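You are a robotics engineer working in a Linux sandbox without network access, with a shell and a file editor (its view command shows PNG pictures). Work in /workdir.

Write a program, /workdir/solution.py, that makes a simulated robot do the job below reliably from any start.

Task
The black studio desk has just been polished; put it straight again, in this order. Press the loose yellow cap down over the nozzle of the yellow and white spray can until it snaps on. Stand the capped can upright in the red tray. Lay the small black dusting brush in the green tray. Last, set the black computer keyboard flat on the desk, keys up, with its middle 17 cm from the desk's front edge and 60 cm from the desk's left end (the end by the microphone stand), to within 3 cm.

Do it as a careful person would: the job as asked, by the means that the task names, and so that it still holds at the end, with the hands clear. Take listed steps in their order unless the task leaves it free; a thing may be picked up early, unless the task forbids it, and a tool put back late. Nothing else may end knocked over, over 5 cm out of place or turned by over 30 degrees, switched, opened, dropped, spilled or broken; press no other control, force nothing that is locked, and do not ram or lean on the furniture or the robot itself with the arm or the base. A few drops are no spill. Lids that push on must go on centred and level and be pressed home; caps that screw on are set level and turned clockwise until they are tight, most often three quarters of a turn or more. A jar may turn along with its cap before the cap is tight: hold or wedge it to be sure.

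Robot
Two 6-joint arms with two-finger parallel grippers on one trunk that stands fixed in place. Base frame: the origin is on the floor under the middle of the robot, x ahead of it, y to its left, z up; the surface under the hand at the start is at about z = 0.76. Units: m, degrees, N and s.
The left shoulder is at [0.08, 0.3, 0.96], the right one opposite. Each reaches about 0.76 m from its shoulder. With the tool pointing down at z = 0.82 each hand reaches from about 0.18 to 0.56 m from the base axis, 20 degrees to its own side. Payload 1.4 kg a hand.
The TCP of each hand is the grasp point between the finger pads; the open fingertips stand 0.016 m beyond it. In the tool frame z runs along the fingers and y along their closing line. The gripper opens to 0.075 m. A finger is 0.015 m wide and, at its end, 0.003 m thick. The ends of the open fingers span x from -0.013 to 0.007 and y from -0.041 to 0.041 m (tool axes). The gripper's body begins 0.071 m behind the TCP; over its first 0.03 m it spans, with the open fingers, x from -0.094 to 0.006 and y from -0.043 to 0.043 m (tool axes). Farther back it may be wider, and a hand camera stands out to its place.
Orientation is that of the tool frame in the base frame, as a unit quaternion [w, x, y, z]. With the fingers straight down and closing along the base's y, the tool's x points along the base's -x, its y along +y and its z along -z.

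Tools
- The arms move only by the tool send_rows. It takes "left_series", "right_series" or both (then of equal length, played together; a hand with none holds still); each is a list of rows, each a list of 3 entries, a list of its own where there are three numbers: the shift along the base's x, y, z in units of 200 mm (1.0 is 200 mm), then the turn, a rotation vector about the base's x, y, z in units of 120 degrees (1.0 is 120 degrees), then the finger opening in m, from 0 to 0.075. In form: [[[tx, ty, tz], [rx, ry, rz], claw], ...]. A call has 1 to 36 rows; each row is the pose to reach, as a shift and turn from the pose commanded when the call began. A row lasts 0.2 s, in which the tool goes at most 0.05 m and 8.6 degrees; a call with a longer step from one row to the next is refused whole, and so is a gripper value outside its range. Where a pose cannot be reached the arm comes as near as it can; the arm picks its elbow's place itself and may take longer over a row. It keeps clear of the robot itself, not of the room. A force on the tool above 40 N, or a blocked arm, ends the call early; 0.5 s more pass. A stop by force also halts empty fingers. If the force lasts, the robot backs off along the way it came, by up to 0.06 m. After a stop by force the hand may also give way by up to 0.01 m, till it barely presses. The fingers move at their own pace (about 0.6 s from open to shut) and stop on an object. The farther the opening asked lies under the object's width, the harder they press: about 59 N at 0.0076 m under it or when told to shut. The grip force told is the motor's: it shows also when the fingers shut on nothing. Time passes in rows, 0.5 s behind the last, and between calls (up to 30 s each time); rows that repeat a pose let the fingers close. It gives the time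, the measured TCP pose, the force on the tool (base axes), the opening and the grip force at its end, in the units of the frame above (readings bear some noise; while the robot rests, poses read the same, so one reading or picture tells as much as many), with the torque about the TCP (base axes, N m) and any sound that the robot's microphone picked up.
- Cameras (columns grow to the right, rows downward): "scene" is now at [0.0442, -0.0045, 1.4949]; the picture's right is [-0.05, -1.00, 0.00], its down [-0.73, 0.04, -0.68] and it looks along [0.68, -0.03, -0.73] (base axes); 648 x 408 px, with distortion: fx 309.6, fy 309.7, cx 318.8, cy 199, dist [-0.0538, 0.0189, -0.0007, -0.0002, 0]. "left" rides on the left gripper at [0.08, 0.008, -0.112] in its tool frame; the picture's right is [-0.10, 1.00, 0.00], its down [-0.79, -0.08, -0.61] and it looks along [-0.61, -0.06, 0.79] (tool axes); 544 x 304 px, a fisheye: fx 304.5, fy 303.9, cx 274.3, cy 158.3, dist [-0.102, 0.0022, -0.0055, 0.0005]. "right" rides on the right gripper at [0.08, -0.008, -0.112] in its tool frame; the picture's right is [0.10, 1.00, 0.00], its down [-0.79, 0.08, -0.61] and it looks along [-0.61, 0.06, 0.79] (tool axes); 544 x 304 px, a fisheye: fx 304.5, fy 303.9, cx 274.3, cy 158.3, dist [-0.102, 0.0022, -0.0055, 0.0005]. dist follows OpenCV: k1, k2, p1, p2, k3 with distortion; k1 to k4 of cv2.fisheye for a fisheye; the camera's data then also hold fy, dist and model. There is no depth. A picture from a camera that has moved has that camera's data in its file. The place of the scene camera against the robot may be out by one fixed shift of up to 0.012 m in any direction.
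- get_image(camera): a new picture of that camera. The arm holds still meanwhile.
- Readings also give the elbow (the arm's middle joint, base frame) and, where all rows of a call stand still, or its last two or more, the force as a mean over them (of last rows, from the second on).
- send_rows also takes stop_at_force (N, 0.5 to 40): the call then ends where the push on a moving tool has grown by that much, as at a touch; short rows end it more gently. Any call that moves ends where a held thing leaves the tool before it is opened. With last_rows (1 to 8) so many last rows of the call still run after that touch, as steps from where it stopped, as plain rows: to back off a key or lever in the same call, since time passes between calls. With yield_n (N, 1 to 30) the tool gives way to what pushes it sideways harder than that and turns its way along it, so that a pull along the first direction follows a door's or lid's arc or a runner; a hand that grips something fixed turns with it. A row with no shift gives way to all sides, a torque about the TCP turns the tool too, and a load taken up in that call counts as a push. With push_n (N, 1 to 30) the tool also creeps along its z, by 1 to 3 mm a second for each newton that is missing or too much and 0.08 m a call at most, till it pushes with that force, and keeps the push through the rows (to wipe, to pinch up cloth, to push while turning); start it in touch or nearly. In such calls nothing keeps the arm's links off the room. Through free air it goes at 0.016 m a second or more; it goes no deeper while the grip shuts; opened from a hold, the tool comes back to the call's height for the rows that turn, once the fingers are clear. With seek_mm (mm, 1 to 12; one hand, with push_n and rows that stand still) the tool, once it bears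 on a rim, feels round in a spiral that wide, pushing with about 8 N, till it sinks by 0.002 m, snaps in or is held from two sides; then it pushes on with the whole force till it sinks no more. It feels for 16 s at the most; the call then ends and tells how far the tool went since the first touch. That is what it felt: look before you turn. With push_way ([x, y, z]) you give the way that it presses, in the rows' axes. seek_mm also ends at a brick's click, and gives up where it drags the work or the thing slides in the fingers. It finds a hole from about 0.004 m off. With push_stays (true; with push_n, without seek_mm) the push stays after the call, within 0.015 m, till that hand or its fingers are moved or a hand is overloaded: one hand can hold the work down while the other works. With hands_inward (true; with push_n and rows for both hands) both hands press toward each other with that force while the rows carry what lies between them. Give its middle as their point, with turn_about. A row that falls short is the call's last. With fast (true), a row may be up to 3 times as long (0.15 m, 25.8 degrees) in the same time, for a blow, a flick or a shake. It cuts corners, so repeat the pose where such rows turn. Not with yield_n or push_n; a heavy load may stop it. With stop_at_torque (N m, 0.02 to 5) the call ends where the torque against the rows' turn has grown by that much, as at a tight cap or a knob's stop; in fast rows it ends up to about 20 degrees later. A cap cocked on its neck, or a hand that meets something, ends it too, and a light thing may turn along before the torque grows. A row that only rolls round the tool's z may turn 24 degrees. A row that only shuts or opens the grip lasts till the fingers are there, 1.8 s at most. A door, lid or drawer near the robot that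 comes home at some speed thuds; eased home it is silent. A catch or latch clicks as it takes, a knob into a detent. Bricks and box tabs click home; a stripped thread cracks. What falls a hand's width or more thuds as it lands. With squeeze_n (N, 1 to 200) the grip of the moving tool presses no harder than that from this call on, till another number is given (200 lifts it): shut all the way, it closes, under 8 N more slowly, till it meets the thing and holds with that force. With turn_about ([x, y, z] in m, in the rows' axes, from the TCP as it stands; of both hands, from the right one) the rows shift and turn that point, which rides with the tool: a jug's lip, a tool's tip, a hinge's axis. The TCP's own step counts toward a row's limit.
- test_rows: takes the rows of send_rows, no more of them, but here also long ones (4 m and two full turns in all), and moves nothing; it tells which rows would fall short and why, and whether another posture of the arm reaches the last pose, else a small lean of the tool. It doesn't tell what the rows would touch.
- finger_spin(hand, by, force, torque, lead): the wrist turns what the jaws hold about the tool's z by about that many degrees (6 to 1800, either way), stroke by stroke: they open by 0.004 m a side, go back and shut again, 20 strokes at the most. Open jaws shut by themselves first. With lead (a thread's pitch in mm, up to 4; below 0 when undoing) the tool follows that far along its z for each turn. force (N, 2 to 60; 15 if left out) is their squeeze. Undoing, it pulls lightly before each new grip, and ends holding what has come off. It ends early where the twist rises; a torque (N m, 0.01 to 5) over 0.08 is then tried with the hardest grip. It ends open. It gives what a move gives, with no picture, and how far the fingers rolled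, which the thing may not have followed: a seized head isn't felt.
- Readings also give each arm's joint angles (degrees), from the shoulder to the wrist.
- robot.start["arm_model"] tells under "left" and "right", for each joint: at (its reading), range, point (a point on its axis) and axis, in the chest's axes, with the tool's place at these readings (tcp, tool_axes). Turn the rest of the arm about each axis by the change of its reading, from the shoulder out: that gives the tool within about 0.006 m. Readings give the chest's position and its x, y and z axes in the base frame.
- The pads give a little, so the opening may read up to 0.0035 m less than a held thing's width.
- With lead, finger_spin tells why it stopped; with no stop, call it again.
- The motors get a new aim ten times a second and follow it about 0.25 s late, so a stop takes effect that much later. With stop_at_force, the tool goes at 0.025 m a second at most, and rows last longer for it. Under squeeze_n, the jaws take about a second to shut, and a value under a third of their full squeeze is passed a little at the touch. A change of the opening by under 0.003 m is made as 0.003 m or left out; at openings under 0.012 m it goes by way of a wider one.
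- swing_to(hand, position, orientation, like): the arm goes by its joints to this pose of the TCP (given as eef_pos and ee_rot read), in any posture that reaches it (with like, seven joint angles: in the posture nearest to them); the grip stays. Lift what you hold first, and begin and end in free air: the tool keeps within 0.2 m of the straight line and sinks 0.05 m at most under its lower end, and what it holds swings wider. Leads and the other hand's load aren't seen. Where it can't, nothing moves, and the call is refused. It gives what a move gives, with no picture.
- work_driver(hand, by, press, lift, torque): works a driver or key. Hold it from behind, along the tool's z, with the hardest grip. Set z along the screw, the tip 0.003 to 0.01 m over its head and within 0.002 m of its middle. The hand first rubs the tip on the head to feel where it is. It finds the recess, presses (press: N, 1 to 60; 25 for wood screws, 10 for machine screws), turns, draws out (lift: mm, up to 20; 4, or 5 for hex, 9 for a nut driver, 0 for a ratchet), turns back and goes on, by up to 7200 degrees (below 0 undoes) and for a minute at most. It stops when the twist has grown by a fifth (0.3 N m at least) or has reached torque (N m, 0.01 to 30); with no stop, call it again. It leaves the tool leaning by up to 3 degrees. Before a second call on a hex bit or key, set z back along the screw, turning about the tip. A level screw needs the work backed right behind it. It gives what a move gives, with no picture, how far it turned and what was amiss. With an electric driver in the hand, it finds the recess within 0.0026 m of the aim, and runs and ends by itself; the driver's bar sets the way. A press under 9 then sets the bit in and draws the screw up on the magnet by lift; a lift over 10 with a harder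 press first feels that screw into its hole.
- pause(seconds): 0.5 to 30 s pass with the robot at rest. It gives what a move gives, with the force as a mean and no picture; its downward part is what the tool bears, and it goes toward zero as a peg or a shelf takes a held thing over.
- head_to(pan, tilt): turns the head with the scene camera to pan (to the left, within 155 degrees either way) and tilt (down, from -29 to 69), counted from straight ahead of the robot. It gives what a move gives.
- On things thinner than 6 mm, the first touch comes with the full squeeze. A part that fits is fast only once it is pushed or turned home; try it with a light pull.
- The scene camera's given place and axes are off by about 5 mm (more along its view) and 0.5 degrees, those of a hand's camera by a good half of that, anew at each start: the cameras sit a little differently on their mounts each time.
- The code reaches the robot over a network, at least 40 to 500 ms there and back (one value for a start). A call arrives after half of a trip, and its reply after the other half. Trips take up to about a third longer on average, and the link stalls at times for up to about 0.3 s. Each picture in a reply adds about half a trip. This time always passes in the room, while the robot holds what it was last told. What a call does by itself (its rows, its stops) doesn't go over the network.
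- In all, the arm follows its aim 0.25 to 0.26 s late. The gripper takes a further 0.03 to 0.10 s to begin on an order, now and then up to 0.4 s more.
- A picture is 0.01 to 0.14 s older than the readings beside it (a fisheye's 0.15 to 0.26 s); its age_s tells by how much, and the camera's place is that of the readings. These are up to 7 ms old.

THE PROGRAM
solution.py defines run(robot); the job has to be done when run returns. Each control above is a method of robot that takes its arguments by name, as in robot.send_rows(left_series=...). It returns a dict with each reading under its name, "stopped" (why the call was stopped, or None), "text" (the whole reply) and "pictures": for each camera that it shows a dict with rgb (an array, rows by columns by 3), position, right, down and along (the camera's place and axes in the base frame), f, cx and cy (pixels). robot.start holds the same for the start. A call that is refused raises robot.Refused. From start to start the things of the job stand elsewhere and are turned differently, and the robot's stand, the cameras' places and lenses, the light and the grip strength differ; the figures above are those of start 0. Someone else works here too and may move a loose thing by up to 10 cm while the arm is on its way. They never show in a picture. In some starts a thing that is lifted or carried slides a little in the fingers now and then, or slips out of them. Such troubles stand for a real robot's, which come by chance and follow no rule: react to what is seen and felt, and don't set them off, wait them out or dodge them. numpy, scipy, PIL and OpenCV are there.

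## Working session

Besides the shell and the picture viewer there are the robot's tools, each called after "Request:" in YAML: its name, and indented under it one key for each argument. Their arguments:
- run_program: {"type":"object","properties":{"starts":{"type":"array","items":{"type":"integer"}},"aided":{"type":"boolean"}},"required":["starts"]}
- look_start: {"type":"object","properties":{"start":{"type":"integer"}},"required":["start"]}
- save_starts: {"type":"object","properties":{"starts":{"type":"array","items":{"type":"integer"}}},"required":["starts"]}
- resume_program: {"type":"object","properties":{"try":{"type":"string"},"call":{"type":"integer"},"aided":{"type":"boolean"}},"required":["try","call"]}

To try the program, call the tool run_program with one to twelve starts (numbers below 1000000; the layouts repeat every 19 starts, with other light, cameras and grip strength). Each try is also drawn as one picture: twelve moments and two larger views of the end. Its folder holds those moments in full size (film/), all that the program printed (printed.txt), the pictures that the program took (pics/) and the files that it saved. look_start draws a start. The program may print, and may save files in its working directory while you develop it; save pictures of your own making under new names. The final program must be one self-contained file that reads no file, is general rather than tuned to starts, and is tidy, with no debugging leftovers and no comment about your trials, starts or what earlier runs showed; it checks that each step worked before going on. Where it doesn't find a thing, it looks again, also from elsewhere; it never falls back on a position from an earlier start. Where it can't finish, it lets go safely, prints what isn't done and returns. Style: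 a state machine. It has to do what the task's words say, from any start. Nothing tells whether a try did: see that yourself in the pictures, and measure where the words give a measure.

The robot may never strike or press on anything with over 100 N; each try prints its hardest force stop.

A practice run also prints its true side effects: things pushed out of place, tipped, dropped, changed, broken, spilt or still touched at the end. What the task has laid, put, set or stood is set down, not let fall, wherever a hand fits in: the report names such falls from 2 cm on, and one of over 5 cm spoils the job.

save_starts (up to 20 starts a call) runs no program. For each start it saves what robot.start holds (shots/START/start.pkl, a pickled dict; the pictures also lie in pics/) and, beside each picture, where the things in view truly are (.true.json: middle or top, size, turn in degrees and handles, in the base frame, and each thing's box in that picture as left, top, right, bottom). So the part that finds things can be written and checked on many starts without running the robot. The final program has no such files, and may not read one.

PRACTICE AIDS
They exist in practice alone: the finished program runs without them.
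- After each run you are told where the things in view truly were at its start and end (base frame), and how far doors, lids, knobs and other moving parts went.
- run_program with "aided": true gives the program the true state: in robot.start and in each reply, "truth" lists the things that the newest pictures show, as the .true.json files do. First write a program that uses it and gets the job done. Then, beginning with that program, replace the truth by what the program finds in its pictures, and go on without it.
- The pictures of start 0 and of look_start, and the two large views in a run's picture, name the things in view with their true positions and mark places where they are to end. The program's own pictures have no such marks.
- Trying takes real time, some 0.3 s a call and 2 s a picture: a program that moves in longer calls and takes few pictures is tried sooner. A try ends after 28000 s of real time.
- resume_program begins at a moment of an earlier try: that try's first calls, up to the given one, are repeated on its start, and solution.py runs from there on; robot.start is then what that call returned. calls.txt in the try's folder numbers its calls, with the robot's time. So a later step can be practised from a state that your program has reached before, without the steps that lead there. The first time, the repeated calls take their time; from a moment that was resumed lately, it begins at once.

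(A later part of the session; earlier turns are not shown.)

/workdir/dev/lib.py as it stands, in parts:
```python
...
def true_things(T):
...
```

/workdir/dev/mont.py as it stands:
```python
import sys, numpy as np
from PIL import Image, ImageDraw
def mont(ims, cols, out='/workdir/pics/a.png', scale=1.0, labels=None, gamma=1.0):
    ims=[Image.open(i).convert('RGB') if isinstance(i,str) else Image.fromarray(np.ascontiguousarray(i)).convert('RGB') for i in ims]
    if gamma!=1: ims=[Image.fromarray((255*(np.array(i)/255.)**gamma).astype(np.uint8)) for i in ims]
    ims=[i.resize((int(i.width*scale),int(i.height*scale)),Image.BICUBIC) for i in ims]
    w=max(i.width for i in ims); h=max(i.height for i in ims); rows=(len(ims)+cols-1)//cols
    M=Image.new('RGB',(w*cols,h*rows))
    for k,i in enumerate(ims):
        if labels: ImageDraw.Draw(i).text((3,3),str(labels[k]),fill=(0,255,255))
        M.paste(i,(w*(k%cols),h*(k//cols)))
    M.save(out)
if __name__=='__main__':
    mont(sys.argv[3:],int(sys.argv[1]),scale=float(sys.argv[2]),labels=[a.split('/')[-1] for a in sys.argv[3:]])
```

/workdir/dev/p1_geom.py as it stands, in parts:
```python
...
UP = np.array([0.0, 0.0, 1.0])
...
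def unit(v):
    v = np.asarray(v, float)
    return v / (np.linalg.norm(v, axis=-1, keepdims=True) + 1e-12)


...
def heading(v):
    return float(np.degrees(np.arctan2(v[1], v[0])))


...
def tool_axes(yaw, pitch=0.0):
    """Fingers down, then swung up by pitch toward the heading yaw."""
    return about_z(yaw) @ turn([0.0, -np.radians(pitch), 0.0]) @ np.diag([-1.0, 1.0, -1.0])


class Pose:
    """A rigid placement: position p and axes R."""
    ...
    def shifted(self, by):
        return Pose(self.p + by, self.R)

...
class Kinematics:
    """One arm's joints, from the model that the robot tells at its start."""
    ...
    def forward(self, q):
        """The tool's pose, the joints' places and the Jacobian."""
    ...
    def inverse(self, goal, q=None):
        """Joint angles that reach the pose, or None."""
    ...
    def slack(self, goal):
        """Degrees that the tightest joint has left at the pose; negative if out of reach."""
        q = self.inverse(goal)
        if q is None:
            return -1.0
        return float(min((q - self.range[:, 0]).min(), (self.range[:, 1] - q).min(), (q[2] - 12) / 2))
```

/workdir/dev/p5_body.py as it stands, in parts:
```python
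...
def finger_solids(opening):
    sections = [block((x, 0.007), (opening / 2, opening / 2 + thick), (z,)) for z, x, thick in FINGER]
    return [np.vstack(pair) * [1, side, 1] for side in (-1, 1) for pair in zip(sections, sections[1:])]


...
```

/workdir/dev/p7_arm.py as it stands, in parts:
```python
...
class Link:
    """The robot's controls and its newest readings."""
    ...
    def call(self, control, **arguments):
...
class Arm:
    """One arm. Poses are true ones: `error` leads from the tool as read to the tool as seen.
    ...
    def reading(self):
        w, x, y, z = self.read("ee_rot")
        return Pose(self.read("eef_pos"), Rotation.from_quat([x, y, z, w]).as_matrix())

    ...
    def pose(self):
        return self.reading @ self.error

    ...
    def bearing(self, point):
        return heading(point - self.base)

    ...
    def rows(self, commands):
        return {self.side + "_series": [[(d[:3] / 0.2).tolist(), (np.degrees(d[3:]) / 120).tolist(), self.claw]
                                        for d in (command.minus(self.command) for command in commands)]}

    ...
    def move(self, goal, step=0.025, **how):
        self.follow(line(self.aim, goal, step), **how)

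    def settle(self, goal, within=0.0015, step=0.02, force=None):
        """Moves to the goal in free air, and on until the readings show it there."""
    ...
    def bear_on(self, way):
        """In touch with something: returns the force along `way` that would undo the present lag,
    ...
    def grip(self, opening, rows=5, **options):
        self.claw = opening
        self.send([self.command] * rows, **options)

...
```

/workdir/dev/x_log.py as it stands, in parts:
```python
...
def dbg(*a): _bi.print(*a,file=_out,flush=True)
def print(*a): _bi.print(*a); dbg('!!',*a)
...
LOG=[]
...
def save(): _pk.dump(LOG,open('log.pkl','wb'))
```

```bash
cd /workdir/dev; cat p3_shapes.py p4_find.py p5_body.py p6_room.py x_log.py x_dbg.py rp.py build.sh show.sh
```

```text
# ---------------------------------------------------------------- the things' shapes

def lattice(x, y, z):
    return block(np.atleast_1d(x), np.atleast_1d(y), np.atleast_1d(z))


class Mark:
    """Places on a thing where a layer reads `full` when the thing is there and `none` when it
    is not; with `across`, the layer's fall over that vector at each place."""

    def __init__(self, layer, none, full, points, across=None):
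        self.layer, self.none, self.full = layer, none, full
        self.points = points if across is None else points - np.array(across) / 2
        self.against = None if across is None else points + np.array(across) / 2


class Shape:
    """A convex solid whose origin is the middle of its underside. It is searched for by its
    marks, in steps of `step` m and `yaw_step` degrees, and found where the likeness reaches
    `sure`; a round shape is turned to face the eye along its x. Its edges then fix its pose."""
    is_round, is_black = False, False
    step, yaw_step, sure = 0.003, 10.0, 0.8
    marks = ()

    def __init__(self, solid):
        self.solid = solid
        self.parts = [solid]
        self.skin = solid[::3] if self.is_round else skin(solid, max(0.012, np.ptp(solid) / 10))
        self.low, self.high = solid.min(0), solid.max(0)
        self.reach = np.hypot(*solid[:, :2].T).max()

    def marks_from(self, eye):
        return self.marks

    def distance(self, points):
        """How far points, in the shape's own frame, lie outside it."""
        beyond = np.maximum(self.low - points, points - self.high)
        if self.is_round:
            beyond = np.c_[np.hypot(*points[:, :2].T) - self.reach, beyond[:, 2]]
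        return np.linalg.norm(np.maximum(beyond, 0), axis=1) + np.minimum(beyond.max(1), 0)


def sides(x, y, z):
    """Points on the four sides of a rectangle, as (points, outward direction) pairs."""
    along = lambda half: np.linspace(-0.8, 0.8, int(np.clip(half / 0.005, 3, 10))) * half
    return ([(lattice(s * x, along(y), z), np.array([s, 0.0, 0.0])) for s in (-1, 1)]
            + [(lattice(along(x), s * y, z), np.array([0.0, s, 0.0])) for s in (-1, 1)])


def rectangle_edges(x, y, z, corner, *style, **more):
    edges = []
    for s in (-1, 1):
        edges.append(line_edge((s * x, corner - y, z), (s * x, y - corner, z), (s, 0, 0), *style, **more))
        edges.append(line_edge((corner - x, s * y, z), (x - corner, s * y, z), (0, s, 0), *style, **more))
    return edges


def yellow_outline(solid, eye):
    """The cap's outline, less its top where that is seen so flatly that it shines white."""
    outline, top = outline_edge(solid, eye, "yellow", 12), solid[:, 2].max()
    grazing = eye[2] - top < 0.55 * np.hypot(*eye[:2])
    return outline.only(outline.points[:, 2] < top - 0.006) if grazing else outline


class Cap(Shape):
    """Fingers that close along its y flatten it to `width`."""
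    is_round = True
    radius, top_radius, height, corner = 0.0279, 0.0275, 0.0517, 0.0036

    def __init__(self, width=1.0):
        arc = np.radians([0, 30, 60, 90])
        rounding = np.c_[self.top_radius - self.corner * (1 - np.cos(arc)),
                         self.height - self.corner * (1 - np.sin(arc))]
        super().__init__(lathe([(self.radius, 0.0), *rounding]) * [1, min(width / 2 / self.radius, 1), 1])
        r, h = self.radius, self.height
        rim = np.array([[0, r, h / 2], [0, -r, h / 2], [0, r, h / 4], [0, -r, h / 4], [r, 0, 0], [-r, 0, h]])
        self.marks = [Mark("yellowish", 45, 85, lathe([(0.017, h / 2)], 8)),
                      Mark("yellowish", 10, 50, rim, 0.5 * rim * [1, 1, 0])]

    def edges(self, eye):
        return [yellow_outline(self.solid, eye)]


class Can(Shape):
    is_round = True
    radius, foot, band, shoulder, seat, height = 0.0278, 0.0024, 0.1543, 0.1609, 0.1645, 0.195

    def __init__(self):
        self.body = lathe([(self.radius, self.foot), (self.radius, self.shoulder)])
        super().__init__(np.vstack([self.body, lathe([(0.023, 0.172), (0.016, 0.184), (0.008, self.height)])]))
        flanks = lattice(0, (-self.radius, self.radius), (0.08, 0.11, 0.14))
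        front = np.array([self.radius * level(a) for a in (-35, 0, 35)])
        self.marks = [Mark("pale", 0, 30, flanks, 0.6 * flanks * [0, 1, 0]),
                      Mark("pale", 85, 125, np.vstack([front + 0.11 * UP, front + 0.14 * UP])),
                      Mark("yellowish", 5, 35, front + 0.1485 * UP, -0.018 * UP)]

    def edges(self, eye):
        outline = outline_edge(self.body, eye, "pale", 10, count=120)
        return [outline.only(outline.points[:, 2] < self.shoulder - 0.002),
                arc_edge(self.radius, self.band, eye, UP, "white", 20, weight=2.0)]


class CappedCan(Shape):
    is_round = True
    radius, height = Can.radius, Can.seat + Cap.height

    def __init__(self):
        self.can, self.top = Can(), Cap().solid + Can.seat * UP
        super().__init__(np.vstack([self.can.body, self.top]))
        self.marks = self.can.marks + [Mark("yellowish", 45, 85, lathe([(0.017, Can.seat + 0.024)], 8))]

    def edges(self, eye):
        cap = yellow_outline(self.top, eye)
        return self.can.edges(eye) + [cap.only(cap.points[:, 2] > Can.seat + 0.003)]


class Tray(Shape):
    """Its x runs along its length; length and width are the inner ones."""
    step = 0.004
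    wall, height, floor = 0.0045, 0.0256, 0.003

    def __init__(self, length, width, colour):
        self.length, self.width, self.colour = length, width, colour
        x, y = length / 2 + self.wall, width / 2 + self.wall
        super().__init__(block((-x, x), (-y, y), (0, self.height)))
        self.parts = ([block((s * x, s * length / 2), (-y, y), (0, self.height)) for s in (-1, 1)]
                      + [block((-x, x), (s * y, s * width / 2), (0, self.height)) for s in (-1, 1)])
        inside = lattice(np.linspace(-0.8, 0.8, 4) * x, np.linspace(-0.75, 0.75, 3) * y, 0.012)
        rim = sides(x + 0.002, y + 0.002, 0.012)
        self.marks = [Mark(colour, 25, 55, inside),
                      Mark(colour, 10, 45, np.vstack([p for p, _ in rim]),
                           np.vstack([0.028 * out + 0 * p for p, out in rim]))]

    def edges(self, eye):
        """The outline, less the foot of the long walls, where a label may be."""
        outline = outline_edge(self.solid, eye, self.colour, 10)
        return [outline.only((outline.points[:, 2] > 0.002) | (np.abs(outline.points[:, 1]) < self.width / 2))]

    def spare(self, points):
        """How far points, in the tray's own frame, keep inside its walls."""
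        return float((np.array([self.length, self.width]) / 2 - np.abs(points[:, :2])).min())


class Brush(Shape):
    """Its x runs along its length; its even back is lighter than its flanks and its shadow."""
    is_black = True
    step, yaw_step = 0.002, 4.0
    length, width, height = 0.1, 0.028, 0.034
    back = (0.049, 0.013, height)

    def __init__(self):
        x, y = self.length / 2, self.width / 2
        super().__init__(block((-x, x), (-y, y), (0, self.height)))
        spine = lattice(np.linspace(-0.038, 0.038, 7), 0, self.height)
        self.marks = [Mark("colourful", 85, 60, spine[::3]), Mark("shade", 310, 290, spine[::3]),
                      Mark("rough", 3.0, 1.5, spine)]

    def marks_from(self, eye):
        marks = list(self.marks)
        for points, out in sides(*self.back):
            contrast = (4, 26) if eye @ out > 0.25 * eye[2] else (0, 8)
            marks += [Mark("plain", *contrast, part, 0.006 * out) for part in np.array_split(points, 2 if out[1] else 1)]
        return marks

    def edges(self, eye):
        """Near by and end on, the tufts and the end above them; else, from above, the back."""
        if np.linalg.norm(eye) > 0.26 or abs(eye[0]) < abs(eye[1]) + 0.06:
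            from_above = eye[2] > 0.8 * np.hypot(*eye[:2])
            return rectangle_edges(*self.back, 0.004, "plain", 3, step=0.003, reach=0.004) if from_above else []
        end = np.array([np.sign(eye[0]), 0, 0])
        edges = [line_edge(x * end + (0, -0.008, z), x * end + (0, 0.008, z), out, layer, 5, step=0.0016, weight=2.0, reach=0.012)
                 for x, z, out, layer in ((0.049, 0.033, end, "shade"), (0.0465, 0.015, UP, "tufts"), (0.0428, 0, end, "tufts"))]
        return edges + [line_edge(0.0405 * end + (0, y, 0), 0.0405 * end + (0, y, 0.005), (0, y, 0), "tufts", 4,
                                  step=0.0008, weight=2.0, reach=0.012) for y in (-0.0091, 0.0091)]


class Keyboard(Shape):
    """Its y runs along its length; `plate` is the height of its body, `height` that of its keys."""
    is_black = True
    step, yaw_step = 0.004, 2.0
    depth, length, plate, height = 0.142, 0.442, 0.016, 0.029

    def __init__(self):
        x, y = self.depth / 2, self.length / 2
        super().__init__(block((-x, x), (-y, y), (0, self.height)))
        keys = lattice((-0.04, 0, 0.04), np.linspace(-0.195, 0.195, 9), self.plate)
        self.marks = [Mark("busy", 2, 4.5, keys)]
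        self.marks += [Mark("busy", 4.5, 2.5, lattice((-0.03, 0, 0.03), end * (y + 0.025), self.plate)) for end in (-1, 1)]
        self.marks += [Mark("shade", -4, 10, points, 0.012 * out) for points, out in sides(x, y, self.plate)]

    def edges(self, eye):
        return rectangle_edges(self.depth / 2, self.length / 2, self.plate, 0.01, "shade", 4, step=0.008, reach=0.011)


class Desk(Shape):
    """Its origin is the top's front left corner: the top lies toward +x and -y."""
    is_black = True
    yaw_step, sure = 0.5, 0.7
    height = 0.0

    def __init__(self):
        super().__init__(block((0, 0.4), (-1.3, 0), (-0.02, 0)))
        self.parts = []
        end = lattice(np.linspace(0.02, 0.2, 10), 0, 0)
        self.marks = [Mark("shade", 0, 15, lattice(0, np.linspace(-1.2, -0.1, 30), 0), (-0.008, 0, 0)),
                      Mark("shade", 0, -25, end, (0, 0.016, 0)),
                      Mark("shade", 305, 280, lattice((0.05, 0.1, 0.15, 0.2), (-0.02, -0.04, -0.07, -0.1), 0))]

    def edges(self, eye):
        return [line_edge((0, -1.3, 0), (0, -0.05, 0), (-1, 0, 0), "shade", 6, step=0.015),
                line_edge((0.01, 0, 0), (0.22, 0, 0), (0, -1, 0), "shade", 12, step=0.008)]


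# ---------------------------------------------------------------- searching a picture

class Match:
    """How like a shape the picture is at a pose (0 to 1), and what share of it is in sight."""

    def __init__(self, pose, likeness, in_sight):
        self.pose, self.likeness, self.in_sight = pose, float(likeness), float(in_sight)
        self.merit = self.likeness * min(1.0, 0.6 + self.in_sight)


def search(view, shape, mask, middle, reach, yaws):
    """The best match among upright poses within reach (along x and y) of the middle."""
    reach = np.broadcast_to(reach, 2)
    tiles = np.ceil(reach / max(0.09, np.ptp(shape.solid[:, 1]))).astype(int)
    x, y = [(np.arange(n) * 2 + 1 - n) * r / n for n, r in zip(tiles, reach)]
    return max((search_tile(view, shape, mask, middle + offset, reach / tiles, yaws) for offset in lattice(x, y, 0)),
               key=lambda match: match.merit)


def search_tile(view, shape, mask, middle, reach, yaws):
    step, eye = shape.step, view.lens.p - middle
    nx, ny = np.ceil(reach / step).astype(int)
    rim = int((shape.reach + 0.03) / step)
    ground = np.stack(np.meshgrid(np.arange(-nx - rim, nx + rim + 1), np.arange(-ny - rim, ny + rim + 1), [0],
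                                  indexing="ij"), -1)[:, :, 0] * step + middle
    plans = {}

    def read(layer, point):
        """The layer, and whether it is in sight, where this point lies at each of the poses."""
        key = (layer, round(point[2], 4))
        if key not in plans:
            pixels = view.project(ground + point[2] * UP)
            plans[key] = sample(view.layer(layer), pixels), (sample(mask, pixels) > 0.99).astype(np.float32)
        i, j = np.round(point[:2] / step).astype(int) + rim
        return [plan[i:i + 2 * nx + 1, j:j + 2 * ny + 1] for plan in plans[key]]

    best = (-1.0, None)
    for yaw in [heading(eye)] if shape.is_round else yaws:
        axes, likeness, in_sight = about_z(yaw), 1.0, 0.0
        marks = shape.marks_from(eye @ axes)
        for mark in marks:
            total = seen = 0.0
            for k, point in enumerate(mark.points @ axes.T):
                value, clear = read(mark.layer, point)
                if mark.against is not None:
                    other, also = read(mark.layer, axes @ mark.against[k])
                    value, clear = value - other, clear * also
                total = total + clear * np.clip((value - mark.none) / (mark.full - mark.none), 0, 1)
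                seen = seen + clear
            doubt = 0.25 * (len(mark.points) - seen)
            likeness = likeness * (0.03 + 0.97 * (total + 0.7 * doubt) / (seen + doubt))
            in_sight = in_sight + seen / len(mark.points) / len(marks)
        likeness = likeness ** (1 / len(marks))
        merit = cv2.GaussianBlur(likeness * np.minimum(1, 0.6 + in_sight), (0, 0), 0.6)
        i, j = np.unravel_index(merit.argmax(), merit.shape)
        if merit[i, j] > best[0]:
            best = (merit[i, j], Match(Pose(ground[i + rim, j + rim], axes), likeness[i, j], in_sight[i, j]))
    return best[1]


# ---------------------------------------------------------------- the robot's own shape

FINGER = [(0.016, -0.013, 0.003), (-0.012, -0.026, 0.008), (-0.031, -0.046, 0.014),
          (-0.050, -0.094, 0.023), (-0.071, -0.094, 0.025)]  # sections: z, least x, thickness
PALM = block((-0.094, 0.009), (-0.045, 0.045), (-0.101, -0.061))
WRIST = block((-0.075, -0.013), (-0.031, 0.031), (-0.21, -0.101))
WRIST_MOTOR = block((-0.135, -0.075), (-0.031, 0.031), (-0.21, -0.145))
WRIST_HINGE = block((-0.08, -0.008), (-0.045, 0.045), (-0.28, -0.21))
BRACKET = block((-0.013, 0.07), (-0.014, 0.014), (-0.136, -0.118))
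HAND_CAMERA = block((0.066, 0.102), (-0.024, 0.024), (-0.138, -0.1))


def finger_solids(opening):
    sections = [block((x, 0.007), (opening / 2, opening / 2 + thick), (z,)) for z, x, thick in FINGER]
    return [np.vstack(pair) * [1, side, 1] for side in (-1, 1) for pair in zip(sections, sections[1:])]


def hand_solids(opening):
    return finger_solids(opening) + [PALM, WRIST, WRIST_MOTOR, WRIST_HINGE, BRACKET, HAND_CAMERA]


@functools.lru_cache(maxsize=None)
def hand_skin(opening):
    return np.vstack([skin(solid) for solid in hand_solids(opening)])


def link_solids(joints):
    """Hulls round an arm's links, from the places of its joints."""
    ball = lathe([(0.035, -0.055), (0.065, 0.0), (0.035, 0.055)], 8)
    lifted = [0.6 * joints[2] + 0.4 * joints[3] + 0.045 * UP + ball]
    return ([np.vstack([a + ball, b + ball]) for a, b in zip(joints[:2], joints[1:3])]
            + [np.vstack([joints[2] + ball, joints[3] + 0.75 * ball] + lifted),
               np.vstack([joints[3] + 0.7 * ball, joints[4] + 0.7 * ball])])


# ---------------------------------------------------------------- what is known of the room

EQUIPMENT = [Shape(block((0.39, 0.9), (-2.0, 0.3), (0, 0.8))),  # in the desk's frame: the shelf,
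             Shape(block((0.22, 0.9), (-2.0, -1.35), (0, 0.21))),  # the instruments on the right,
             Shape(block((-0.1, 0.9), (0.03, 0.5), (-0.7, 0.8)))]  # the microphone stand


class Trouble(Exception):
    """A step did not go as it should."""


class Room:
    """The desk and the job's things, by name, where the pictures last showed them."""

    def __init__(self):
        self.things = {}

    def __getitem__(self, name):
        if name not in self.things:
            raise Trouble(f"the {name} is not to be seen")
        return self.things[name]

    def __contains__(self, name):
        return name in self.things

    @property
    def small(self):
        return [name for name in self.things if name not in ("desk", "keyboard")]

    def find(self, name, shape, views, middle, reach, turn_range=90.0):
        """Searches the pictures, less the other things, for a shape that stands on the desk.
        What is not found is forgotten."""
        self.things.pop(name, None)
        yaws, matches = np.arange(-turn_range, turn_range, shape.yaw_step), []
        for view in views:
            mask = view.free.copy()
            for other in self.things.values():
                for part in () if isinstance(other.shape, Tray) else other.shape.parts:
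                    view.paint_hull(mask, other.pose.apply(part), 0, 1)
            matches.append(search(view, shape, mask, np.r_[middle[:2], DESK_Z], reach, yaws))
        best = max(matches, key=lambda match: match.merit)
        if best.merit >= shape.sure:
            self.things[name] = Thing(shape, best.pose)
        return name in self

    def line_up(self, view):
        """Brings a hand's picture of unknown error roughly onto the coloured things."""
        coloured = [Thing(thing.shape, thing.pose) for thing in self.things.values() if not thing.shape.is_black]
        fit([view], coloured, reaches=(0.045, 0.032, 0.022, 0.015, 0.01, 0.006))

    def refine(self, views, names, held=None, loose=0.0015):
        """Fits the cameras and the named things to the pictures."""
        for name in names:
            thing = self[name]
            yaw = 0.0 if thing.shape.is_round else min(4.0, np.degrees(0.7 * loose / thing.shape.reach))
            thing.prior, thing.seen = thing.pose, {}
            thing.spread = spread(0.005, 0.005, 4.0, yaw) if name == held else spread(loose, 0.0, 0.0, yaw)
        fit(views, [self[name] for name in names], [thing for name, thing in self.things.items() if name not in names])

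    def shows(self, name, views):
        """Whether the pictures of the last fit show the thing where it is thought to be."""
        thing = self[name]
        return any(thing.in_sight(view) > 0.25 and thing.support(view) > (0.75 if thing.shape.is_black else 0.6)
                   for view in views)

    def lacks(self, name, views):
        """Whether they show its place plainly, and empty."""
        thing = self[name]
        return not self.shows(name, views) and any(thing.in_sight(view) > 0.8 and thing.support(view) < 0.4
                                                   for view in views)

    def clearance(self, points, ignore=()):
        """How far the points keep from the job's things and from the equipment on the desk."""
        nearest = 1.0
        for name, thing in self.things.items():
            for shape in () if name in ignore else EQUIPMENT if name == "desk" else [thing.shape]:
                nearest = min(nearest, shape.distance(thing.pose.local(points)).min())
        return float(nearest)


import pickle as _pk, builtins as _bi, traceback as _tb
np.set_printoptions(precision=4, suppress=True, linewidth=200)
_out=open('log.txt','w')
def dbg(*a): _bi.print(*a,file=_out,flush=True)
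def print(*a): _bi.print(*a); dbg('!!',*a)
def pr(d): return np.r_[d[:3]*1000,np.degrees(d[3:])].round(1)
LOG=[]
_call=Link.call
def _logged(self,control,**kw):
    if not LOG: LOG.append(('start',self.robot.start))
    r=_call(self,control,**kw); LOG.append((control,r))
    if 'heard' in r['text'] or r.get('stopped'): dbg('   **',len(LOG)-1,r.get('stopped') or '',[l for l in r['text'].split('\n') if 'heard' in l])
    return r
Link.call=_logged
_follow=Arm.follow
def _f(self,poses,force=None,free=True):
    try: return _follow(self,poses,force,free)
    finally:
        r=LOG[-1][1]
        extra=[l for l in r['text'].split('\n') if not l.startswith(('left_','right_','chest','head','time_s','stop')) and 'joints allow' not in l and 'heard' not in l]
        dbg(' ',len(LOG)-1,self.side[0],(self.pose.p*1000).round().astype(int),'miss',pr(self.missed),*(['F',self.force.round(1)] if self.force.any() else []),*(['ft',self.read('ft_force'),'lag',pr(np.r_[np.linalg.norm(self.command.minus(self.reading)[:3]),0,0,np.linalg.norm(self.command.minus(self.reading)[3:])])[[0,3]]] if np.linalg.norm(self.force)>3.5 else []),'w%.1f'%(self.width*1000),*extra)
Arm.follow=_f
def save(): _pk.dump(LOG,open('log.pkl','wb'))
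_look=Job.look
STATE=[]
def _dump(self,views,tag):
    STATE.append((len(LOG)-1,tag,[(v.pose.p,v.pose.R) for v in views],{n:(type(t.shape).__name__,t.pose.p,t.pose.R) for n,t in self.room.things.items()}))
def _lk(self):
    views=_look(self); room=self.room; out=''
    for n in room.small:
        t=room[n]
        if max(t.in_sight(v) for v in views)<0.1 and n!=self.held: continue
        out+=f" {n[:3]}{'' if room.shows(n,views) else '!' if room.lacks(n,views) else '?'} {(t.pose.p*1000).round().astype(int)} {t.support(views[0]):.1f}/{t.support(views[1]):.1f}"+(f" tilt {t.pose.tilt:.1f}" if n==self.held else '')
    dbg('   L',len(LOG)-1,'err',pr(self.right.error.minus(Pose())),out,'inhand '+str((self.hold.pose.p*1000).round(1)) if self.held else '')
    _dump(self,views,'look'); return views
Job.look=_lk
def _wrap(name):
    f=getattr(Job,name)
    def g(self):
        dbg('==',name,len(LOG),'t',self.link.readings['time_s']); r=f(self)
        if name=='survey':
            dbg('   S',{n:(*(t.pose.p[:2]*1000).round().astype(int).tolist(),round(t.pose.yaw)) for n,t in self.room.things.items()},'off',self.keyboard_off()[:2] if 'keyboard' in self.room else None,'spare %.4f %.4f'%(self.spare_in('red tray','can'),self.spare_in('green tray','brush')))
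        return r
    setattr(Job,name,g)
for _n in 'survey take_cap bring_cap seat_cap press_cap take_can lift_can stand_can take_brush lay_brush shift_keyboard back_off put_back finish give_up'.split(): _wrap(_n)
def run(robot):
    try: Job(robot).run()
    except Exception:
        dbg(_tb.format_exc()); raise
    finally:
        save(); _pk.dump(STATE,open('state.pkl','wb'))
# usage: rp.py RUN idx idx ... : draws the scene and hand views of the looks that end at these log indices
from lib import *
run=sys.argv[1]; d=glob.glob(f'/workdir/runs/{run}*')[0]
V,L=load_views(d+'/log.pkl'); S=pickle.load(open(d+'/state.pkl','rb'))
SH={'Can':Can(),'CappedCan':CappedCan(),'Cap':Cap(),'Brush':Brush(),'Keyboard':Keyboard(),'Desk':Desk()}
def things_of(st):
    return {n:Thing(SH[k] if k!='Tray' else Tray(0.092,0.072,'red') if n[0]=='r' else Tray(0.112,0.072,'green'),Pose(p,R)) for n,(k,p,R) in st[3].items()}
def views_of(st):
    i=st[0]; idx=[k for k in V if not isinstance(k,tuple) and k<=i][-len(st[2]):]
    vs=[V[k] for k in idx]
    for v,(p,R) in zip(vs,st[2]):
        v.pose=Pose(p,R); mask_robot(v,L)
    return vs
if __name__=='__main__':
    ims=[]
    for a in sys.argv[2:]:
        only=a[-1] if a[-1] in 'sh' else None
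        st=[s for s in S if s[0]==int(a.rstrip('sh'))][0]; T=things_of(st); vs=views_of(st)
        for v in vs:
            if only and (only=='s')!=(v.name=='scene'): continue
            th=[t for n,t in T.items() if n not in ('desk','keyboard')]
            if v.name=='scene':
                c=v.project(T['desk'].pose.apply([0.2,-1.0,0.06])); 
                x0=int(np.clip(c[0]-136,0,648-272)); y0=int(np.clip(c[1]-76,0,408-152))
                ims.append(draw(v,th,S=3,crop=(x0,y0,x0+272,y0+152),mask=True))
            else: ims.append(draw(v,th,S=1.5,mask=True))
    n=len(ims); cols=2 if n>1 else 1
    h=max(i.shape[0] for i in ims); w=max(i.shape[1] for i in ims)
    out=np.zeros((h*((n+cols-1)//cols),w*cols,3),np.uint8)
    for k,i in enumerate(ims): out[k//cols*h:k//cols*h+i.shape[0],k%cols*w:k%cols*w+i.shape[1]]=i
    cv2.imwrite('/workdir/pics/a.png',out[...,::-1])
#!/bin/bash
cd /workdir/dev; cat p1_geom.py p2_vision.py p3_shapes.py p4_find.py p5_body.py p6_room.py p7_arm.py "$@" > ../solution.py; python -m py_compile ../solution.py
#!/bin/bash
# show.sh START [grep pattern] : newest run of that start
d=$(ls -d /workdir/runs/*_start$1 | tail -1); echo $d
sed 's/  */ /g; s/\[ /[/g; s/ \]/]/g; s/\. / /g; s/\.\]/]/g' $d/log.txt | grep -v '^\.\.\.\.' | grep -E "${2:-.}" | cut -c1-${3:-260}
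```

```bash
cd /workdir/dev; cat lib.py e4.py; python - <<'E'
import json,glob
for s in range(19):
    f=glob.glob(f'/workdir/shots/{s}/pics/*scene*.true.json')[0]
    t=json.load(open(f))
    if s==0: print(json.dumps(t)[:1500])
E
./show.sh 1 'F \[|\*\*|==' 200 | sed -n 1,30p
```

```text
import pickle, json, glob, os, sys
for f in ('p1_geom.py','p2_vision.py','p3_shapes.py','p4_find.py','p5_body.py','p6_room.py'):
    f=os.path.join('/workdir/dev',f)
    if os.path.exists(f): exec(compile(open(f).read(),f,'exec'))
from mont import mont
np.set_printoptions(precision=4, suppress=True, linewidth=200)
def tool_of(r,h):
    w,x,y,z=r[h+'_ee_rot']; return Pose(r[h+'_eef_pos'],Rotation.from_quat([x,y,z,w]).as_matrix())
def load_views(path):
    L=pickle.load(open(path,'rb')); out={}; last=None
    for i,(t,r) in enumerate(L):
        if 'left_eef_pos' in r: last=r
        for c,p in (r.get('pictures') or {}).items():
            v=View(p,Pose() if c=='scene' else tool_of(L[0][1],c).inv()@lens_pose(L[0][1]['pictures'][c])); v.name=c; v.reading=last; v.tag=t; v.truth=r.get('truth')
            out[(i,c) if i==0 else i]=v
    return out,L
def draw(view,things,S=2,crop=None,gamma=.7,mask=False):
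    im=cv2.resize((255*(view.rgb/255)**gamma).astype(np.uint8),None,fx=S,fy=S,interpolation=cv2.INTER_CUBIC)
    if mask:
        cs,_=cv2.findContours(cv2.resize((view.free<.5).astype(np.uint8),None,fx=S,fy=S,interpolation=cv2.INTER_NEAREST),cv2.RETR_LIST,cv2.CHAIN_APPROX_NONE)
        cv2.drawContours(im,cs,-1,(255,0,255),1)
    for th in things:
        m=sight_mask(view,th,things)
        for e in th.shape.edges(th.pose.local(view.lens.p)):
            if not len(e.points): continue
            w,px,n,off,st,vis=match_edge(view,th.pose,e,m,2)
            for p,o,s,v in zip(px,off,st,vis):
                col=(90,90,255) if not v else (0,255,255) if s>0 and abs(o)<1.25 else (255,0,0)
                q=((p+.5)*S-.5)
                if np.abs(q).max()<1e4: cv2.circle(im,tuple(int(a) for a in (q*16).round()),14,col,-1,cv2.LINE_AA,4)
    if crop: im=im[int(crop[1]*S):int(crop[3]*S),int(crop[0]*S):int(crop[2]*S)]
    return im
def pr(d): return np.r_[d[:3]*1000,np.degrees(d[3:])].round(1)
def mask_hand(v):
    for s in finger_solids(v.reading[v.name+'_grip_width'])+[PALM]:
        v.paint_hull(v.free,v.pose.apply(s),0,5)
def tr(T,n):
    c=[t for t in T if t['name']==n and 'centre' in t]
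    return c[0] if c else None
def true_things(T):
    out={}
    d=tr(T,'studio desk')
    if d:
        fx,ly=d['centre'][0]-.41,d['centre'][1]+1.4275
        out['corner']=on_desk(fx,ly); out['red']=on_desk(fx+.23,ly-1.035,-90); out['green']=on_desk(fx+.18,ly-1.155,0)
    for k,n in dict(can='furniture polish can',brush='dusting brush',keyboard='computer keyboard',cap='lid').items():
        t=tr(T,n)
        if t: out[k]=on_desk(*t['centre'][:2],t.get('yaw',0))
    return out
def mask_robot(v,L):
    st=L[0][1]
    if v.name!='scene': return mask_hand(v)
    for s in ('left','right'):
        K=Kinematics(st['arm_model'][s],np.array(st['chest position']))
        for x in [tool_of(v.reading,s).apply(x) for x in hand_solids(v.reading[s+'_grip_width'])]+link_solids(K.forward(np.array(v.reading[s+'_joint angles'])[K.keep])[1]):
            v.paint_hull(v.free,x,0,3)
def run(robot):
    try: body(robot)
    finally: save()
def body(robot):
    l=Link(robot); L=Arm(l,'left'); l.picture('scene')
    L.claw=0
    L.move(Pose([.3,.3,.9],tool_axes(0,0)))
    def push(d,R,dist,slope,half,tip=.004):
        d=np.array(d,float); l.picture('scene')
        c=np.array(truth('computer keyboard')['centre']); print('PUSH',d,slope,c)
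        low=(np.vstack(finger_solids(0))@R.T)[:,2].min()
        p=c-d*(half+.022); p[2]=.76+tip-low
        L.follow(L.sweep(L.aim,Pose(p+[0,0,.08],R))); L.settle(Pose(p,R))
        f=0; way=unit(d-slope*UP); s=0
        for i in range(16):
            s=(L.pose.p-p)@d
            if s>dist+.022 or f>16 or L.missed[2]<-.005: break
            try: L.move(Pose(p+(s+.014)*d,R),.007,force=f*way,free=False)
            except Trouble as e: print(e); break
            f=max(0,f+.7*L.bear_on(way))
            l.picture('scene'); k=truth('computer keyboard')
            print('      gap %.1f'%(1000*((k['centre']-L.pose.p)@d-half)),k['centre'],k['yaw'],L.read('ft_force'),[(t['name'],t['now']) for t in LOG[-1][1]['truth'] if 'key' in t['name'] and abs(t.get('now',0))>1e-4])
        L.drift*=0; L.move(Pose(p+(s-.02)*d,R),force=[0,0,0],free=False); L.move(L.aim.shifted([0,0,.08]))
    push([0,-1,0],turn(np.radians([0,-12,0]))@tool_axes(90,-6),.04,0,.221)
    push([0,-1,0],tool_axes(0,15),.04,.25,.221)
    push([1,0,0],tool_axes(90,0),.05,.25,.071,.006)
    push([1,0,0],tool_axes(0,30),.04,0.1,.071)
{"time_s": 0.0, "things": [{"name": "furniture polish can", "centre": [0.547, -0.022, 0.857], "size": [0.057, 0.057, 0.195], "yaw": 81.0, "tilt": 0, "foot_top_z": [0.76, 0.955], "box": [309, 194, 332, 252]}, {"name": "reject tray", "top": [0.53, -0.13, 0.763], "size": [0.092, 0.072], "yaw": -90.0}, {"name": "dusting brush", "centre": [0.413, -0.145, 0.777], "size": [0.1, 0.028, 0.034], "yaw": -149.0, "tilt": 0, "foot_top_z": [0.76, 0.794], "box": [356, 262, 389, 300]}, {"name": "tested tray", "top": [0.48, -0.25, 0.763], "size": [0.112, 0.072], "yaw": 0.0}, {"name": "computer keyboard", "centre": [0.418, 0.46, 0.768], "size": [0.442, 0.142, 0.016], "yaw": -91.0, "tilt": 0, "foot_top_z":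 [0.76, 0.776], "box": [91, 261, 225, 319]}, {"name": "studio desk", "centre": [0.71, -0.522, 0.384], "size": [2.855, 0.82, 0.753], "yaw": -90.0, "tilt": 0, "foot_top_z": [0.007, 0.76], "box": [-13, 125, 650, 388]}, {"name": "keypad five key", "centre": [0.406, 0.297, 0.784], "handles": [[0.406, 0.297, 0.789]], "moves": "slides", "axis": [0.0, 0.0, -1.0], "now": -0.0, "shut_open": [0.0, 0.004], "box": [192, 286, 200, 293]}, {"name": "keypad two key", "centre": [0.387, 0.297, 0.784], "handles": [[0.387, 0.297, 0.789]], "moves": "slides", "axis": [0.0, 0.0, -1.0], "now": -0.0, "shut_open": [0.0, 0.004], "box": [190, 293, 198, 301]}, {"name": "keypad six key", "centre": [0.405, 0.278, 0.784], "handles": [[0.405, 0.278, 0.789]], "moves": "slides", "axis": [0.0, 0.0, -1.0], "now": -0.0, "shut_open":
/workdir/runs/013_start1
== survey 3 t 3.7
== take_cap 16 t 23.8
== bring_cap 32 t 45.4
== seat_cap 41 t 60.5
 46 r [484 -131 953] miss [1.2 0.2 -1.4 0.1 -0.2 0] F [-0 -0 -2] w55.4
== press_cap 49 t 67.8
 49 r [483 -133 954] miss [0.6 0.8 -0.2 0.1 -0.1 -0.1] F [-0 -0 -4] ft [3.0, 1.1, 5.5] lag [23.1 4.3] w55.4
 50 r [483 -132 953] miss [1.4 -0.2 0.9 0.2 -0.2 0.1] F [-0 -0 -6] ft [-0.5, -0.5, 6.3] lag [35.7 7] w55.4
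 51 r [483 -133 952] miss [0.9 1.4 1.5 0.1 -0.4 0] F [-0 -0 -8] ft [-1.8, -0.3, 7.5] lag [48.1 9.3] w55.4
 52 r [482 -132 952] miss [1.7 0 1.8 0.4 -0.5 0] F [-0 -0 -10] ft [1.5, -0.2, 10.5] lag [60.2 11.4] w55.4
 53 r [482 -133 951] miss [1.8 1.2 2.5 0.2 -0.6 -0.1] F [-0 -0 -12] ft [1.7, 0.6, 12.3] lag [72.2 13.9] w55.4
 54 r [481 -133 950] miss [2.8 1.2 3.5 0.5 -1 -0.1] F [-0 -0 -14] ft [-1.6, -0.5, 11.3] lag [79.4 15.4] w55.4
 55 r [481 -134 950] miss [3.1 1.7 4.3 0.4 -0.9 0.1] F [-0 -0 -16] ft [2.4, 0.0, 16.1] lag [95.1 18.5] w55.4
 56 r [480 -133 949] miss [3.6 1.2 4.6 0.6 -1.2 0] F [-0 -0 -18] ft [-1.8, -0.7, 14.9] lag [102.8 20.1] w55.4
 57 r [479 -135 947] miss [4.5 2.7 6.7 0.4 -1 0.1] F [-0 -0 -20] ft [0.0, 0.2, 18.0] lag [116.6 23.4] w55.4
 58 r [479 -134 946] miss [5.1 2 7.5 0.8 -1.7 -0.1] F [-0 -0 -22] ft [-0.5, -0.8, 18.2] lag [123.5 24.9] w55.4
 ** 59 ['heard: snap']
 59 r [476 -136 937] miss [7.9 3.7 16.5 1.3 -3.1 0.1] F [-0 -0 -24] ft [2.6, -0.5, 19.8] lag [126.9 26] w55.1
 60 r [479 -134 942] miss [5.2 2.3 10.1 0.9 -2.1 0.1] F [-0 -0 -14.4] ft [2.0, 0.1, 11.0] lag [75.2 14.7] w55.1
 61 r [481 -133 944] miss [3.4 1.4 7.9 0.6 -1.6 0.1] F [-0 -0 -7.2] ft [0.7, -0.2, 4.7] lag [31.9 6.2] w55.1
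== lift_can 65 t 88.6
 65 r [485 -131 960] miss [-2.4 -2.1 0 0.1 0.3 -0.1] F [0 0 2] w55.1
 68 r [481 -133 990] miss [0.5 -0.1 -0.2 -0 0.4 0.1] F [0 0 2] w55.1
== stand_can 69 t 94.9
 70 r [534 -229 994] miss [-1.1 2.1 -3.9 0.1 0.8 0.5] F [0 0 2] w55.1
 73 r [533 -226 981] miss [0.1 -0.5 -1.7 -0.3 -0.2 -0.1] F [0 0 2] w55.1
 76 r [533 -226 959] miss [0.7 0.1 -0.2 -0.1 -0.3 -0.2] F [0 0 2] w55.1
 77 r [533 -226 950] miss [0.1 -0.2 -0.5 -0 0.2 -0.1] F [0 0 2] w55.1
 78 r [534 -226 948] miss [-0.1 -0.1 -2.9 -0 0.2 -0.1] F [-0 -0 -3] w55.1
```

```bash
cd /workdir/dev; cat > e5.py <<'E'
def run(robot):
    try: body(robot)
    finally: save()
def body(robot):
    l=Link(robot); L=Arm(l,'left'); R=Arm(l,'right')
    def ramp(a,xy,pitch,most=38,then=None):
        p=np.r_[xy,.76]; ax=tool_axes(a.bearing(p),pitch)
        low=(np.vstack(finger_solids(0))@ax.T)[:,2].min(); p[2]-=low
        dbg('RAMP',xy,pitch); a.drift*=0; a.force=np.zeros(3); a.aim=a.pose
        a.move(a.pose.shifted(.06*UP)); a.move(Pose(p+.08*UP,ax)); a.settle(Pose(p+.01*UP,ax)); a.move(Pose(p-.006*UP,ax),.005,force=-3*UP,free=False)
        rest=Pose(a.pose.p,ax)
        try:
            for f in range(6,most+1,2):
                a.move(rest,force=-f*UP,free=False); a.bear_on(-UP)
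                q=a.kinematics.inverse(a.command,a.joints); dbg('     jlag',None if q is None else (q-a.joints).round(1))
            if then:
                d=unit(a.command.p-a.reading.p)
                r=l.call('send_rows',**a.rows([a.command]*12),push_n=then,push_way=d.tolist()); dbg(r['text'])
                r=l.call('pause',seconds=1); dbg(r['text'])
                a.command=a.reading; a.aim=a.pose; a.force=np.zeros(3)
            else: a.move(rest,force=0*UP,free=False)
        except Trouble as e: dbg(e); dbg(LOG[-1][1]['text'])
        a.drift*=0; a.move(a.pose.shifted(.06*UP),force=0*UP)
    L.grip(0,3); R.grip(0,3)
    ramp(L,(.57,.12),12)
    ramp(R,(.46,-.42),38)
    ramp(L,(.57,.12),12,most=18,then=30)
E
./build.sh x_log.py e5.py
```

```text
(no output)
```

Request:
run_program:
  starts: [0]

```text
start 0: the program crashed; ended at 5 s after 3 calls; force stops 0; side effects: none; picture: runs/014_start0/film.png
truly, at the start (base frame, m): furniture polish can middle [0.547, -0.022, 0.857], turned 81.0 degrees; reject tray top [0.53, -0.13, 0.763], turned -90.0 degrees; dusting brush middle [0.413, -0.145, 0.777], turned -149.0 degrees; tested tray top [0.48, -0.25, 0.763], turned 0.0 degrees; computer keyboard middle [0.418, 0.46, 0.768], turned -91.0 degrees; studio desk middle [0.71, -0.522, 0.384], turned -90.0 degrees; keypad five key middle [0.406, 0.297, 0.784], slid to -0.0 (shut 0.0, open 0.004); keypad two key middle [0.387, 0.297, 0.784], slid to -0.0 (shut 0.0, open 0.004); keypad six key middle [0.405, 0.278, 0.784], slid to -0.0 (shut 0.0, open 0.004); keypad four key middle [0.406, 0.315, 0.784], slid to -0.0 (shut 0.0, open 0.004); keypad three key middle [0.387, 0.278, 0.784], slid to -0.0 (shut 0.0, open 0.004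); keypad one key middle [0.387, 0.315, 0.784], slid to -0.0 (shut 0.0, open 0.004); keypad eight key middle [0.424, 0.296, 0.784], slid to -0.0 (shut 0.0, open 0.004); keypad zero key middle [0.368, 0.306, 0.784], slid to -0.0 (shut 0.0, open 0.004); keypad nine key middle [0.424, 0.278, 0.784], slid to -0.0 (shut 0.0, open 0.004); keypad seven key middle [0.425, 0.315, 0.784], slid to -0.0 (shut 0.0, open 0.004)
truly, at the end (base frame, m): furniture polish can middle [0.547, -0.022, 0.857], turned 81.0 degrees; reject tray top [0.53, -0.13, 0.763], turned -90.0 degrees; dusting brush middle [0.413, -0.145, 0.777], turned -149.0 degrees; tested tray top [0.48, -0.25, 0.763], turned 0.0 degrees; computer keyboard middle [0.418, 0.46, 0.768], turned -91.0 degrees; studio desk middle [0.71, -0.522, 0.384], turned -90.0 degrees; tested tray middle [0.48, -0.25, 0.772], turned 0.0 degrees; keypad two key middle [0.387, 0.297, 0.784], slid to -0.0 (shut 0.0, open 0.004); keypad five key middle [0.406, 0.297, 0.784], slid to -0.0 (shut 0.0, open 0.004); keypad three key middle [0.387, 0.278, 0.784], slid to -0.0 (shut 0.0, open 0.004); keypad one key middle [0.387, 0.315, 0.784], slid to -0.0 (shut 0.0, open 0.004); keypad six key middle [0.405, 0.278, 0.784], slid to -0.0 (shut 0.0, open 0.004); keypad four key middle [0.406, 0.315, 0.784], slid to -0.0 (shut 0.0, open 0.004); keypad eight key middle [0.424, 0.296, 0.784], slid to -0.0 (shut 0.0, open 0.004); keypad zero key middle [0.368, 0.306, 0.784], slid to -0.0 (shut 0.0, open 0.004); keypad period key middle [0.368, 0.278, 0.784], slid to -0.0 (shut 0.0, open 0.004)
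truly, parts that move: keypad five key slides from 0 (shut) to 4 (open) mm: -0 at the start, -0 to -0 on the way, -0 at the end; keypad two key slides from 0 (shut) to 4 (open) mm: -0 at the start, -0 to -0 on the way, -0 at the end; keypad six key slides from 0 (shut) to 4 (open) mm: -0 at the start, -0 to -0 on the way, -0 at the end; keypad four key slides from 0 (shut) to 4 (open) mm: -0 at the start, -0 to -0 on the way, -0 at the end; keypad three key slides from 0 (shut) to 4 (open) mm: -0 at the start, -0 to -0 on the way, -0 at the end; keypad one key slides from 0 (shut) to 4 (open) mm: -0 at the start, -0 to -0 on the way, -0 at the end; keypad eight key slides from 0 (shut) to 4 (open) mm: -0 at the start, -0 to -0 on the way, -0 at the end; keypad zero key slides from 0 (shut) to 4 (open) mm: -0 at the start, -0 to -0 on the way, -0 at the end
Traceback (most recent call last):
  File "solution.py", line 1121, in run
    try: body(robot)
         ~~~~^^^^^^^
  File "solution.py", line 1144, in body
    ramp(L,(.57,.12),12)
    ~~~~^^^^^^^^^^^^^^^^
  File "solution.py", line 1129, in ramp
    a.move(a.pose.shifted(.06*UP)); a.move(Pose(p+.08*UP,ax)); a.settle(Pose(p+.01*UP,ax)); a.move(Pose(p-.006*UP,ax),.005,force=-3*UP,free=False)
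                                    ~~~~~~^^^^^^^^^^^^^^^^^^^
  File "solution.py", line 1022, in move
    self.follow(line(self.aim, goal, step), **how)
    ~~~~~~~~~~~^^^^^^^^^^^^^^^^^^^^^^^^^^^^^^^^^^^
  File "solution.py", line 1113, in _f
    try: return _follow(self,poses,force,free)
                ~~~~~~~^^^^^^^^^^^^^^^^^^^^^^^
  File "solution.py", line 1003, in follow
    commands = self.commands(poses, force)
  File "solution.py", line 965, in commands
    raise Trouble(f"the {self.side} arm cannot reach")
<run_path>.Trouble: the left arm cannot reach
```

```bash
cd /workdir/dev; cat > t40.py <<'E'
from lib import *
st=pickle.load(open('/workdir/shots/0/start.pkl','rb'))
K=Kinematics(st['arm_model']['right'],np.array(st['chest position'])); print(K.range, K.points)
ST=np.array([80,80,80,10,10,10.])
base=K.points[0]*[1,1,0]
for s in range(19):
    T=json.load(open(glob.glob(f'/workdir/shots/{s}/pics/*scene*.true.json')[0]))['things']; t=true_things(T)
    print(s,*[(n,round(np.hypot(*(t[n].p-base)[:2]),3),round(heading(t[n].p-base))) for n in ('can','cap','red','brush') if n in t])
for r in (.36,.4,.44,.48,.52,.55):
  for z in (.94,.955,1.0):
    for pitch in range(-10,60,2):
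        g=Pose(base+[r,0,z],tool_axes(0,pitch))
        if K.slack(g)>2: break
    q=K.inverse(g); J=K.forward(q)[2]; dq=J[:3].T@[0,0,-1]/ST; d=J@dq
    print(r,z,'pitch',pitch,q.round(),'mm/N %.1f deg/N %.2f'%(np.linalg.norm(d[:3])*1000,np.degrees(np.linalg.norm(d[3:]))),'jointdeg/N',np.degrees(dq).round(2))
E
python t40.py
```

```text
[[-148.  173.]
 [ -88.  118.]
 [   2.  175.]
 [ -88.   88.]
 [   2.  178.]
 [-118.  118.]] [[ 0.06   -0.2997  0.9192]
 [ 0.08   -0.2996  0.9601]
 [ 0.1991 -0.2991  1.1957]
 [ 0.4412 -0.2981  1.1247]
 [ 0.4808 -0.298   1.0508]
 [ 0.4413 -0.2983  1.0154]]
0 ('can', np.float64(0.561), 30) ('red', np.float64(0.5), 20) ('brush', np.float64(0.385), 24)
1 ('can', np.float64(0.452), 21) ('red', np.float64(0.475), 8) ('brush', np.float64(0.276), 2)
2 ('can', np.float64(0.375), 19) ('red', np.float64(0.475), 8) ('brush', np.float64(0.297), -13)
3 ('can', np.float64(0.543), 27) ('red', np.float64(0.534), 13) ('brush', np.float64(0.335), -5)
4 ('can', np.float64(0.453), 24) ('red', np.float64(0.426), 9) ('brush', np.float64(0.239), 10)
5 ('can', np.float64(0.489), 29) ('red', np.float64(0.437), 16) ('brush', np.float64(0.316), 30)
6 ('can', np.float64(0.51), 30) ('red', np.float64(0.437), 16) ('brush', np.float64(0.295), 30)
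7 ('can', np.float64(0.541), 25) ('red', np.float64(0.525), 8) ('brush', np.float64(0.386), 20)
8 ('can', np.float64(0.47), 30) ('red', np.float64(0.437), 16) ('brush', np.float64(0.253), 10)
9 ('can', np.float64(0.551), 26) ('red', np.float64(0.485), 14) ('brush', np.float64(0.364), 19)
10 ('can', np.float64(0.402), 22) ('red', np.float64(0.485), 14) ('brush', np.float64(0.293), 3)
11 ('can', np.float64(0.487), 27) ('red', np.float64(0.475), 8) ('brush', np.float64(0.329), 14)
12 ('can', np.float64(0.549), 36) ('red', np.float64(0.5), 20) ('brush', np.float64(0.379), 32)
13 ('can', np.float64(0.52), 29) ('red', np.float64(0.475), 8) ('brush', np.float64(0.294), 21)
14 ('can', np.float64(0.501), 30) ('red', np.float64(0.485), 14) ('brush', np.float64(0.279), 1)
15 ('can', np.float64(0.493), 28) ('red', np.float64(0.437), 16) ('brush', np.float64(0.247), 17)
16 ('can', np.float64(0.499), 37) ('red', np.float64(0.453), 22) ('brush', np.float64(0.347), 27)
17 ('can', np.float64(0.558), 33) ('red', np.float64(0.534), 13) ('brush', np.float64(0.446), 17)
18 ('can', np.float64(0.548), 26) ('red', np.float64(0.475), 8) ('brush', np.float64(0.34), 7)
0.36 0.94 pitch -8 [ 0. 39. 64. 85. 90.  0.] mm/N 2.7 deg/N 0.07 jointdeg/N [ 0.    0.24  0.13 -0.44 -0.   -0.  ]
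0.36 0.955 pitch -4 [ 0. 34. 66. 83. 90.  0.] mm/N 2.4 deg/N 0.03 jointdeg/N [ 0.    0.24  0.14 -0.35 -0.   -0.  ]
0.36 1.0 pitch 2 [ 0. 29. 63. 86. 90.  0.] mm/N 2.2 deg/N 0.19 jointdeg/N [ 0.    0.24  0.15 -0.2  -0.    0.  ]
0.4 0.94 pitch -2 [ 0. 43. 54. 84. 90.  0.] mm/N 2.6 deg/N 0.11 jointdeg/N [ 0.    0.27  0.14 -0.3  -0.   -0.  ]
0.4 0.955 pitch 0 [ 0. 41. 54. 85. 90.  0.] mm/N 2.6 deg/N 0.17 jointdeg/N [ 0.    0.27  0.15 -0.25 -0.    0.  ]
0.4 1.0 pitch 8 [ 0. 34. 56. 83. 90.  0.] mm/N 2.5 deg/N 0.38 jointdeg/N [ 0.    0.27  0.17 -0.06 -0.    0.  ]
0.44 0.94 pitch 4 [ 0. 49. 43. 84. 90.  0.] mm/N 2.9 deg/N 0.30 jointdeg/N [ 0.    0.3   0.16 -0.16 -0.    0.  ]
0.44 0.955 pitch 6 [ 0. 47. 43. 84. 90.  0.] mm/N 2.9 deg/N 0.36 jointdeg/N [ 0.    0.3   0.16 -0.11 -0.    0.  ]
0.44 1.0 pitch 12 [ 0. 42. 41. 85. 90.  0.] mm/N 3.0 deg/N 0.51 jointdeg/N [ 0.    0.3   0.17  0.04 -0.    0.  ]
0.48 0.94 pitch 10 [ 0. 58. 27. 85. 90.  0.] mm/N 3.4 deg/N 0.49 jointdeg/N [ 0.    0.33  0.17 -0.01 -0.    0.  ]
0.48 0.955 pitch 12 [ 0. 55. 28. 85. 90.  0.] mm/N 3.5 deg/N 0.54 jointdeg/N [ 0.    0.33  0.17  0.04 -0.    0.  ]
0.48 1.0 pitch 18 [ 0. 49. 28. 84. 90.  0.] mm/N 3.7 deg/N 0.70 jointdeg/N [ 0.    0.33  0.19  0.19 -0.    0.  ]
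0.52 0.94 pitch 20 [ 0. 55. 33. 72. 90.  0.] mm/N 4.6 deg/N 0.80 jointdeg/N [ 0.    0.36  0.2   0.23 -0.    0.  ]
0.52 0.955 pitch 20 [ 0. 60. 20. 80. 90.  0.] mm/N 4.5 deg/N 0.79 jointdeg/N [ 0.    0.36  0.19  0.24 -0.    0.  ]
0.52 1.0 pitch 26 [ 0. 52. 25. 77. 90.  0.] mm/N 4.9 deg/N 0.94 jointdeg/N [ 0.    0.36  0.21  0.38 -0.    0.  ]
0.55 0.94 pitch 26 [ 0. 57. 30. 67. 90.  0.] mm/N 5.6 deg/N 0.98 jointdeg/N [ 0.    0.38  0.22  0.38 -0.    0.  ]
0.55 0.955 pitch 28 [ 0. 54. 33. 65. 90.  0.] mm/N 5.8 deg/N 1.03 jointdeg/N [ 0.    0.38  0.23  0.42 -0.    0.  ]
0.55 1.0 pitch 32 [ 0. 54. 24. 70. 90.  0.] mm/N 6.0 deg/N 1.12 jointdeg/N [ 0.    0.38  0.23  0.52 -0.    0.  ]
```

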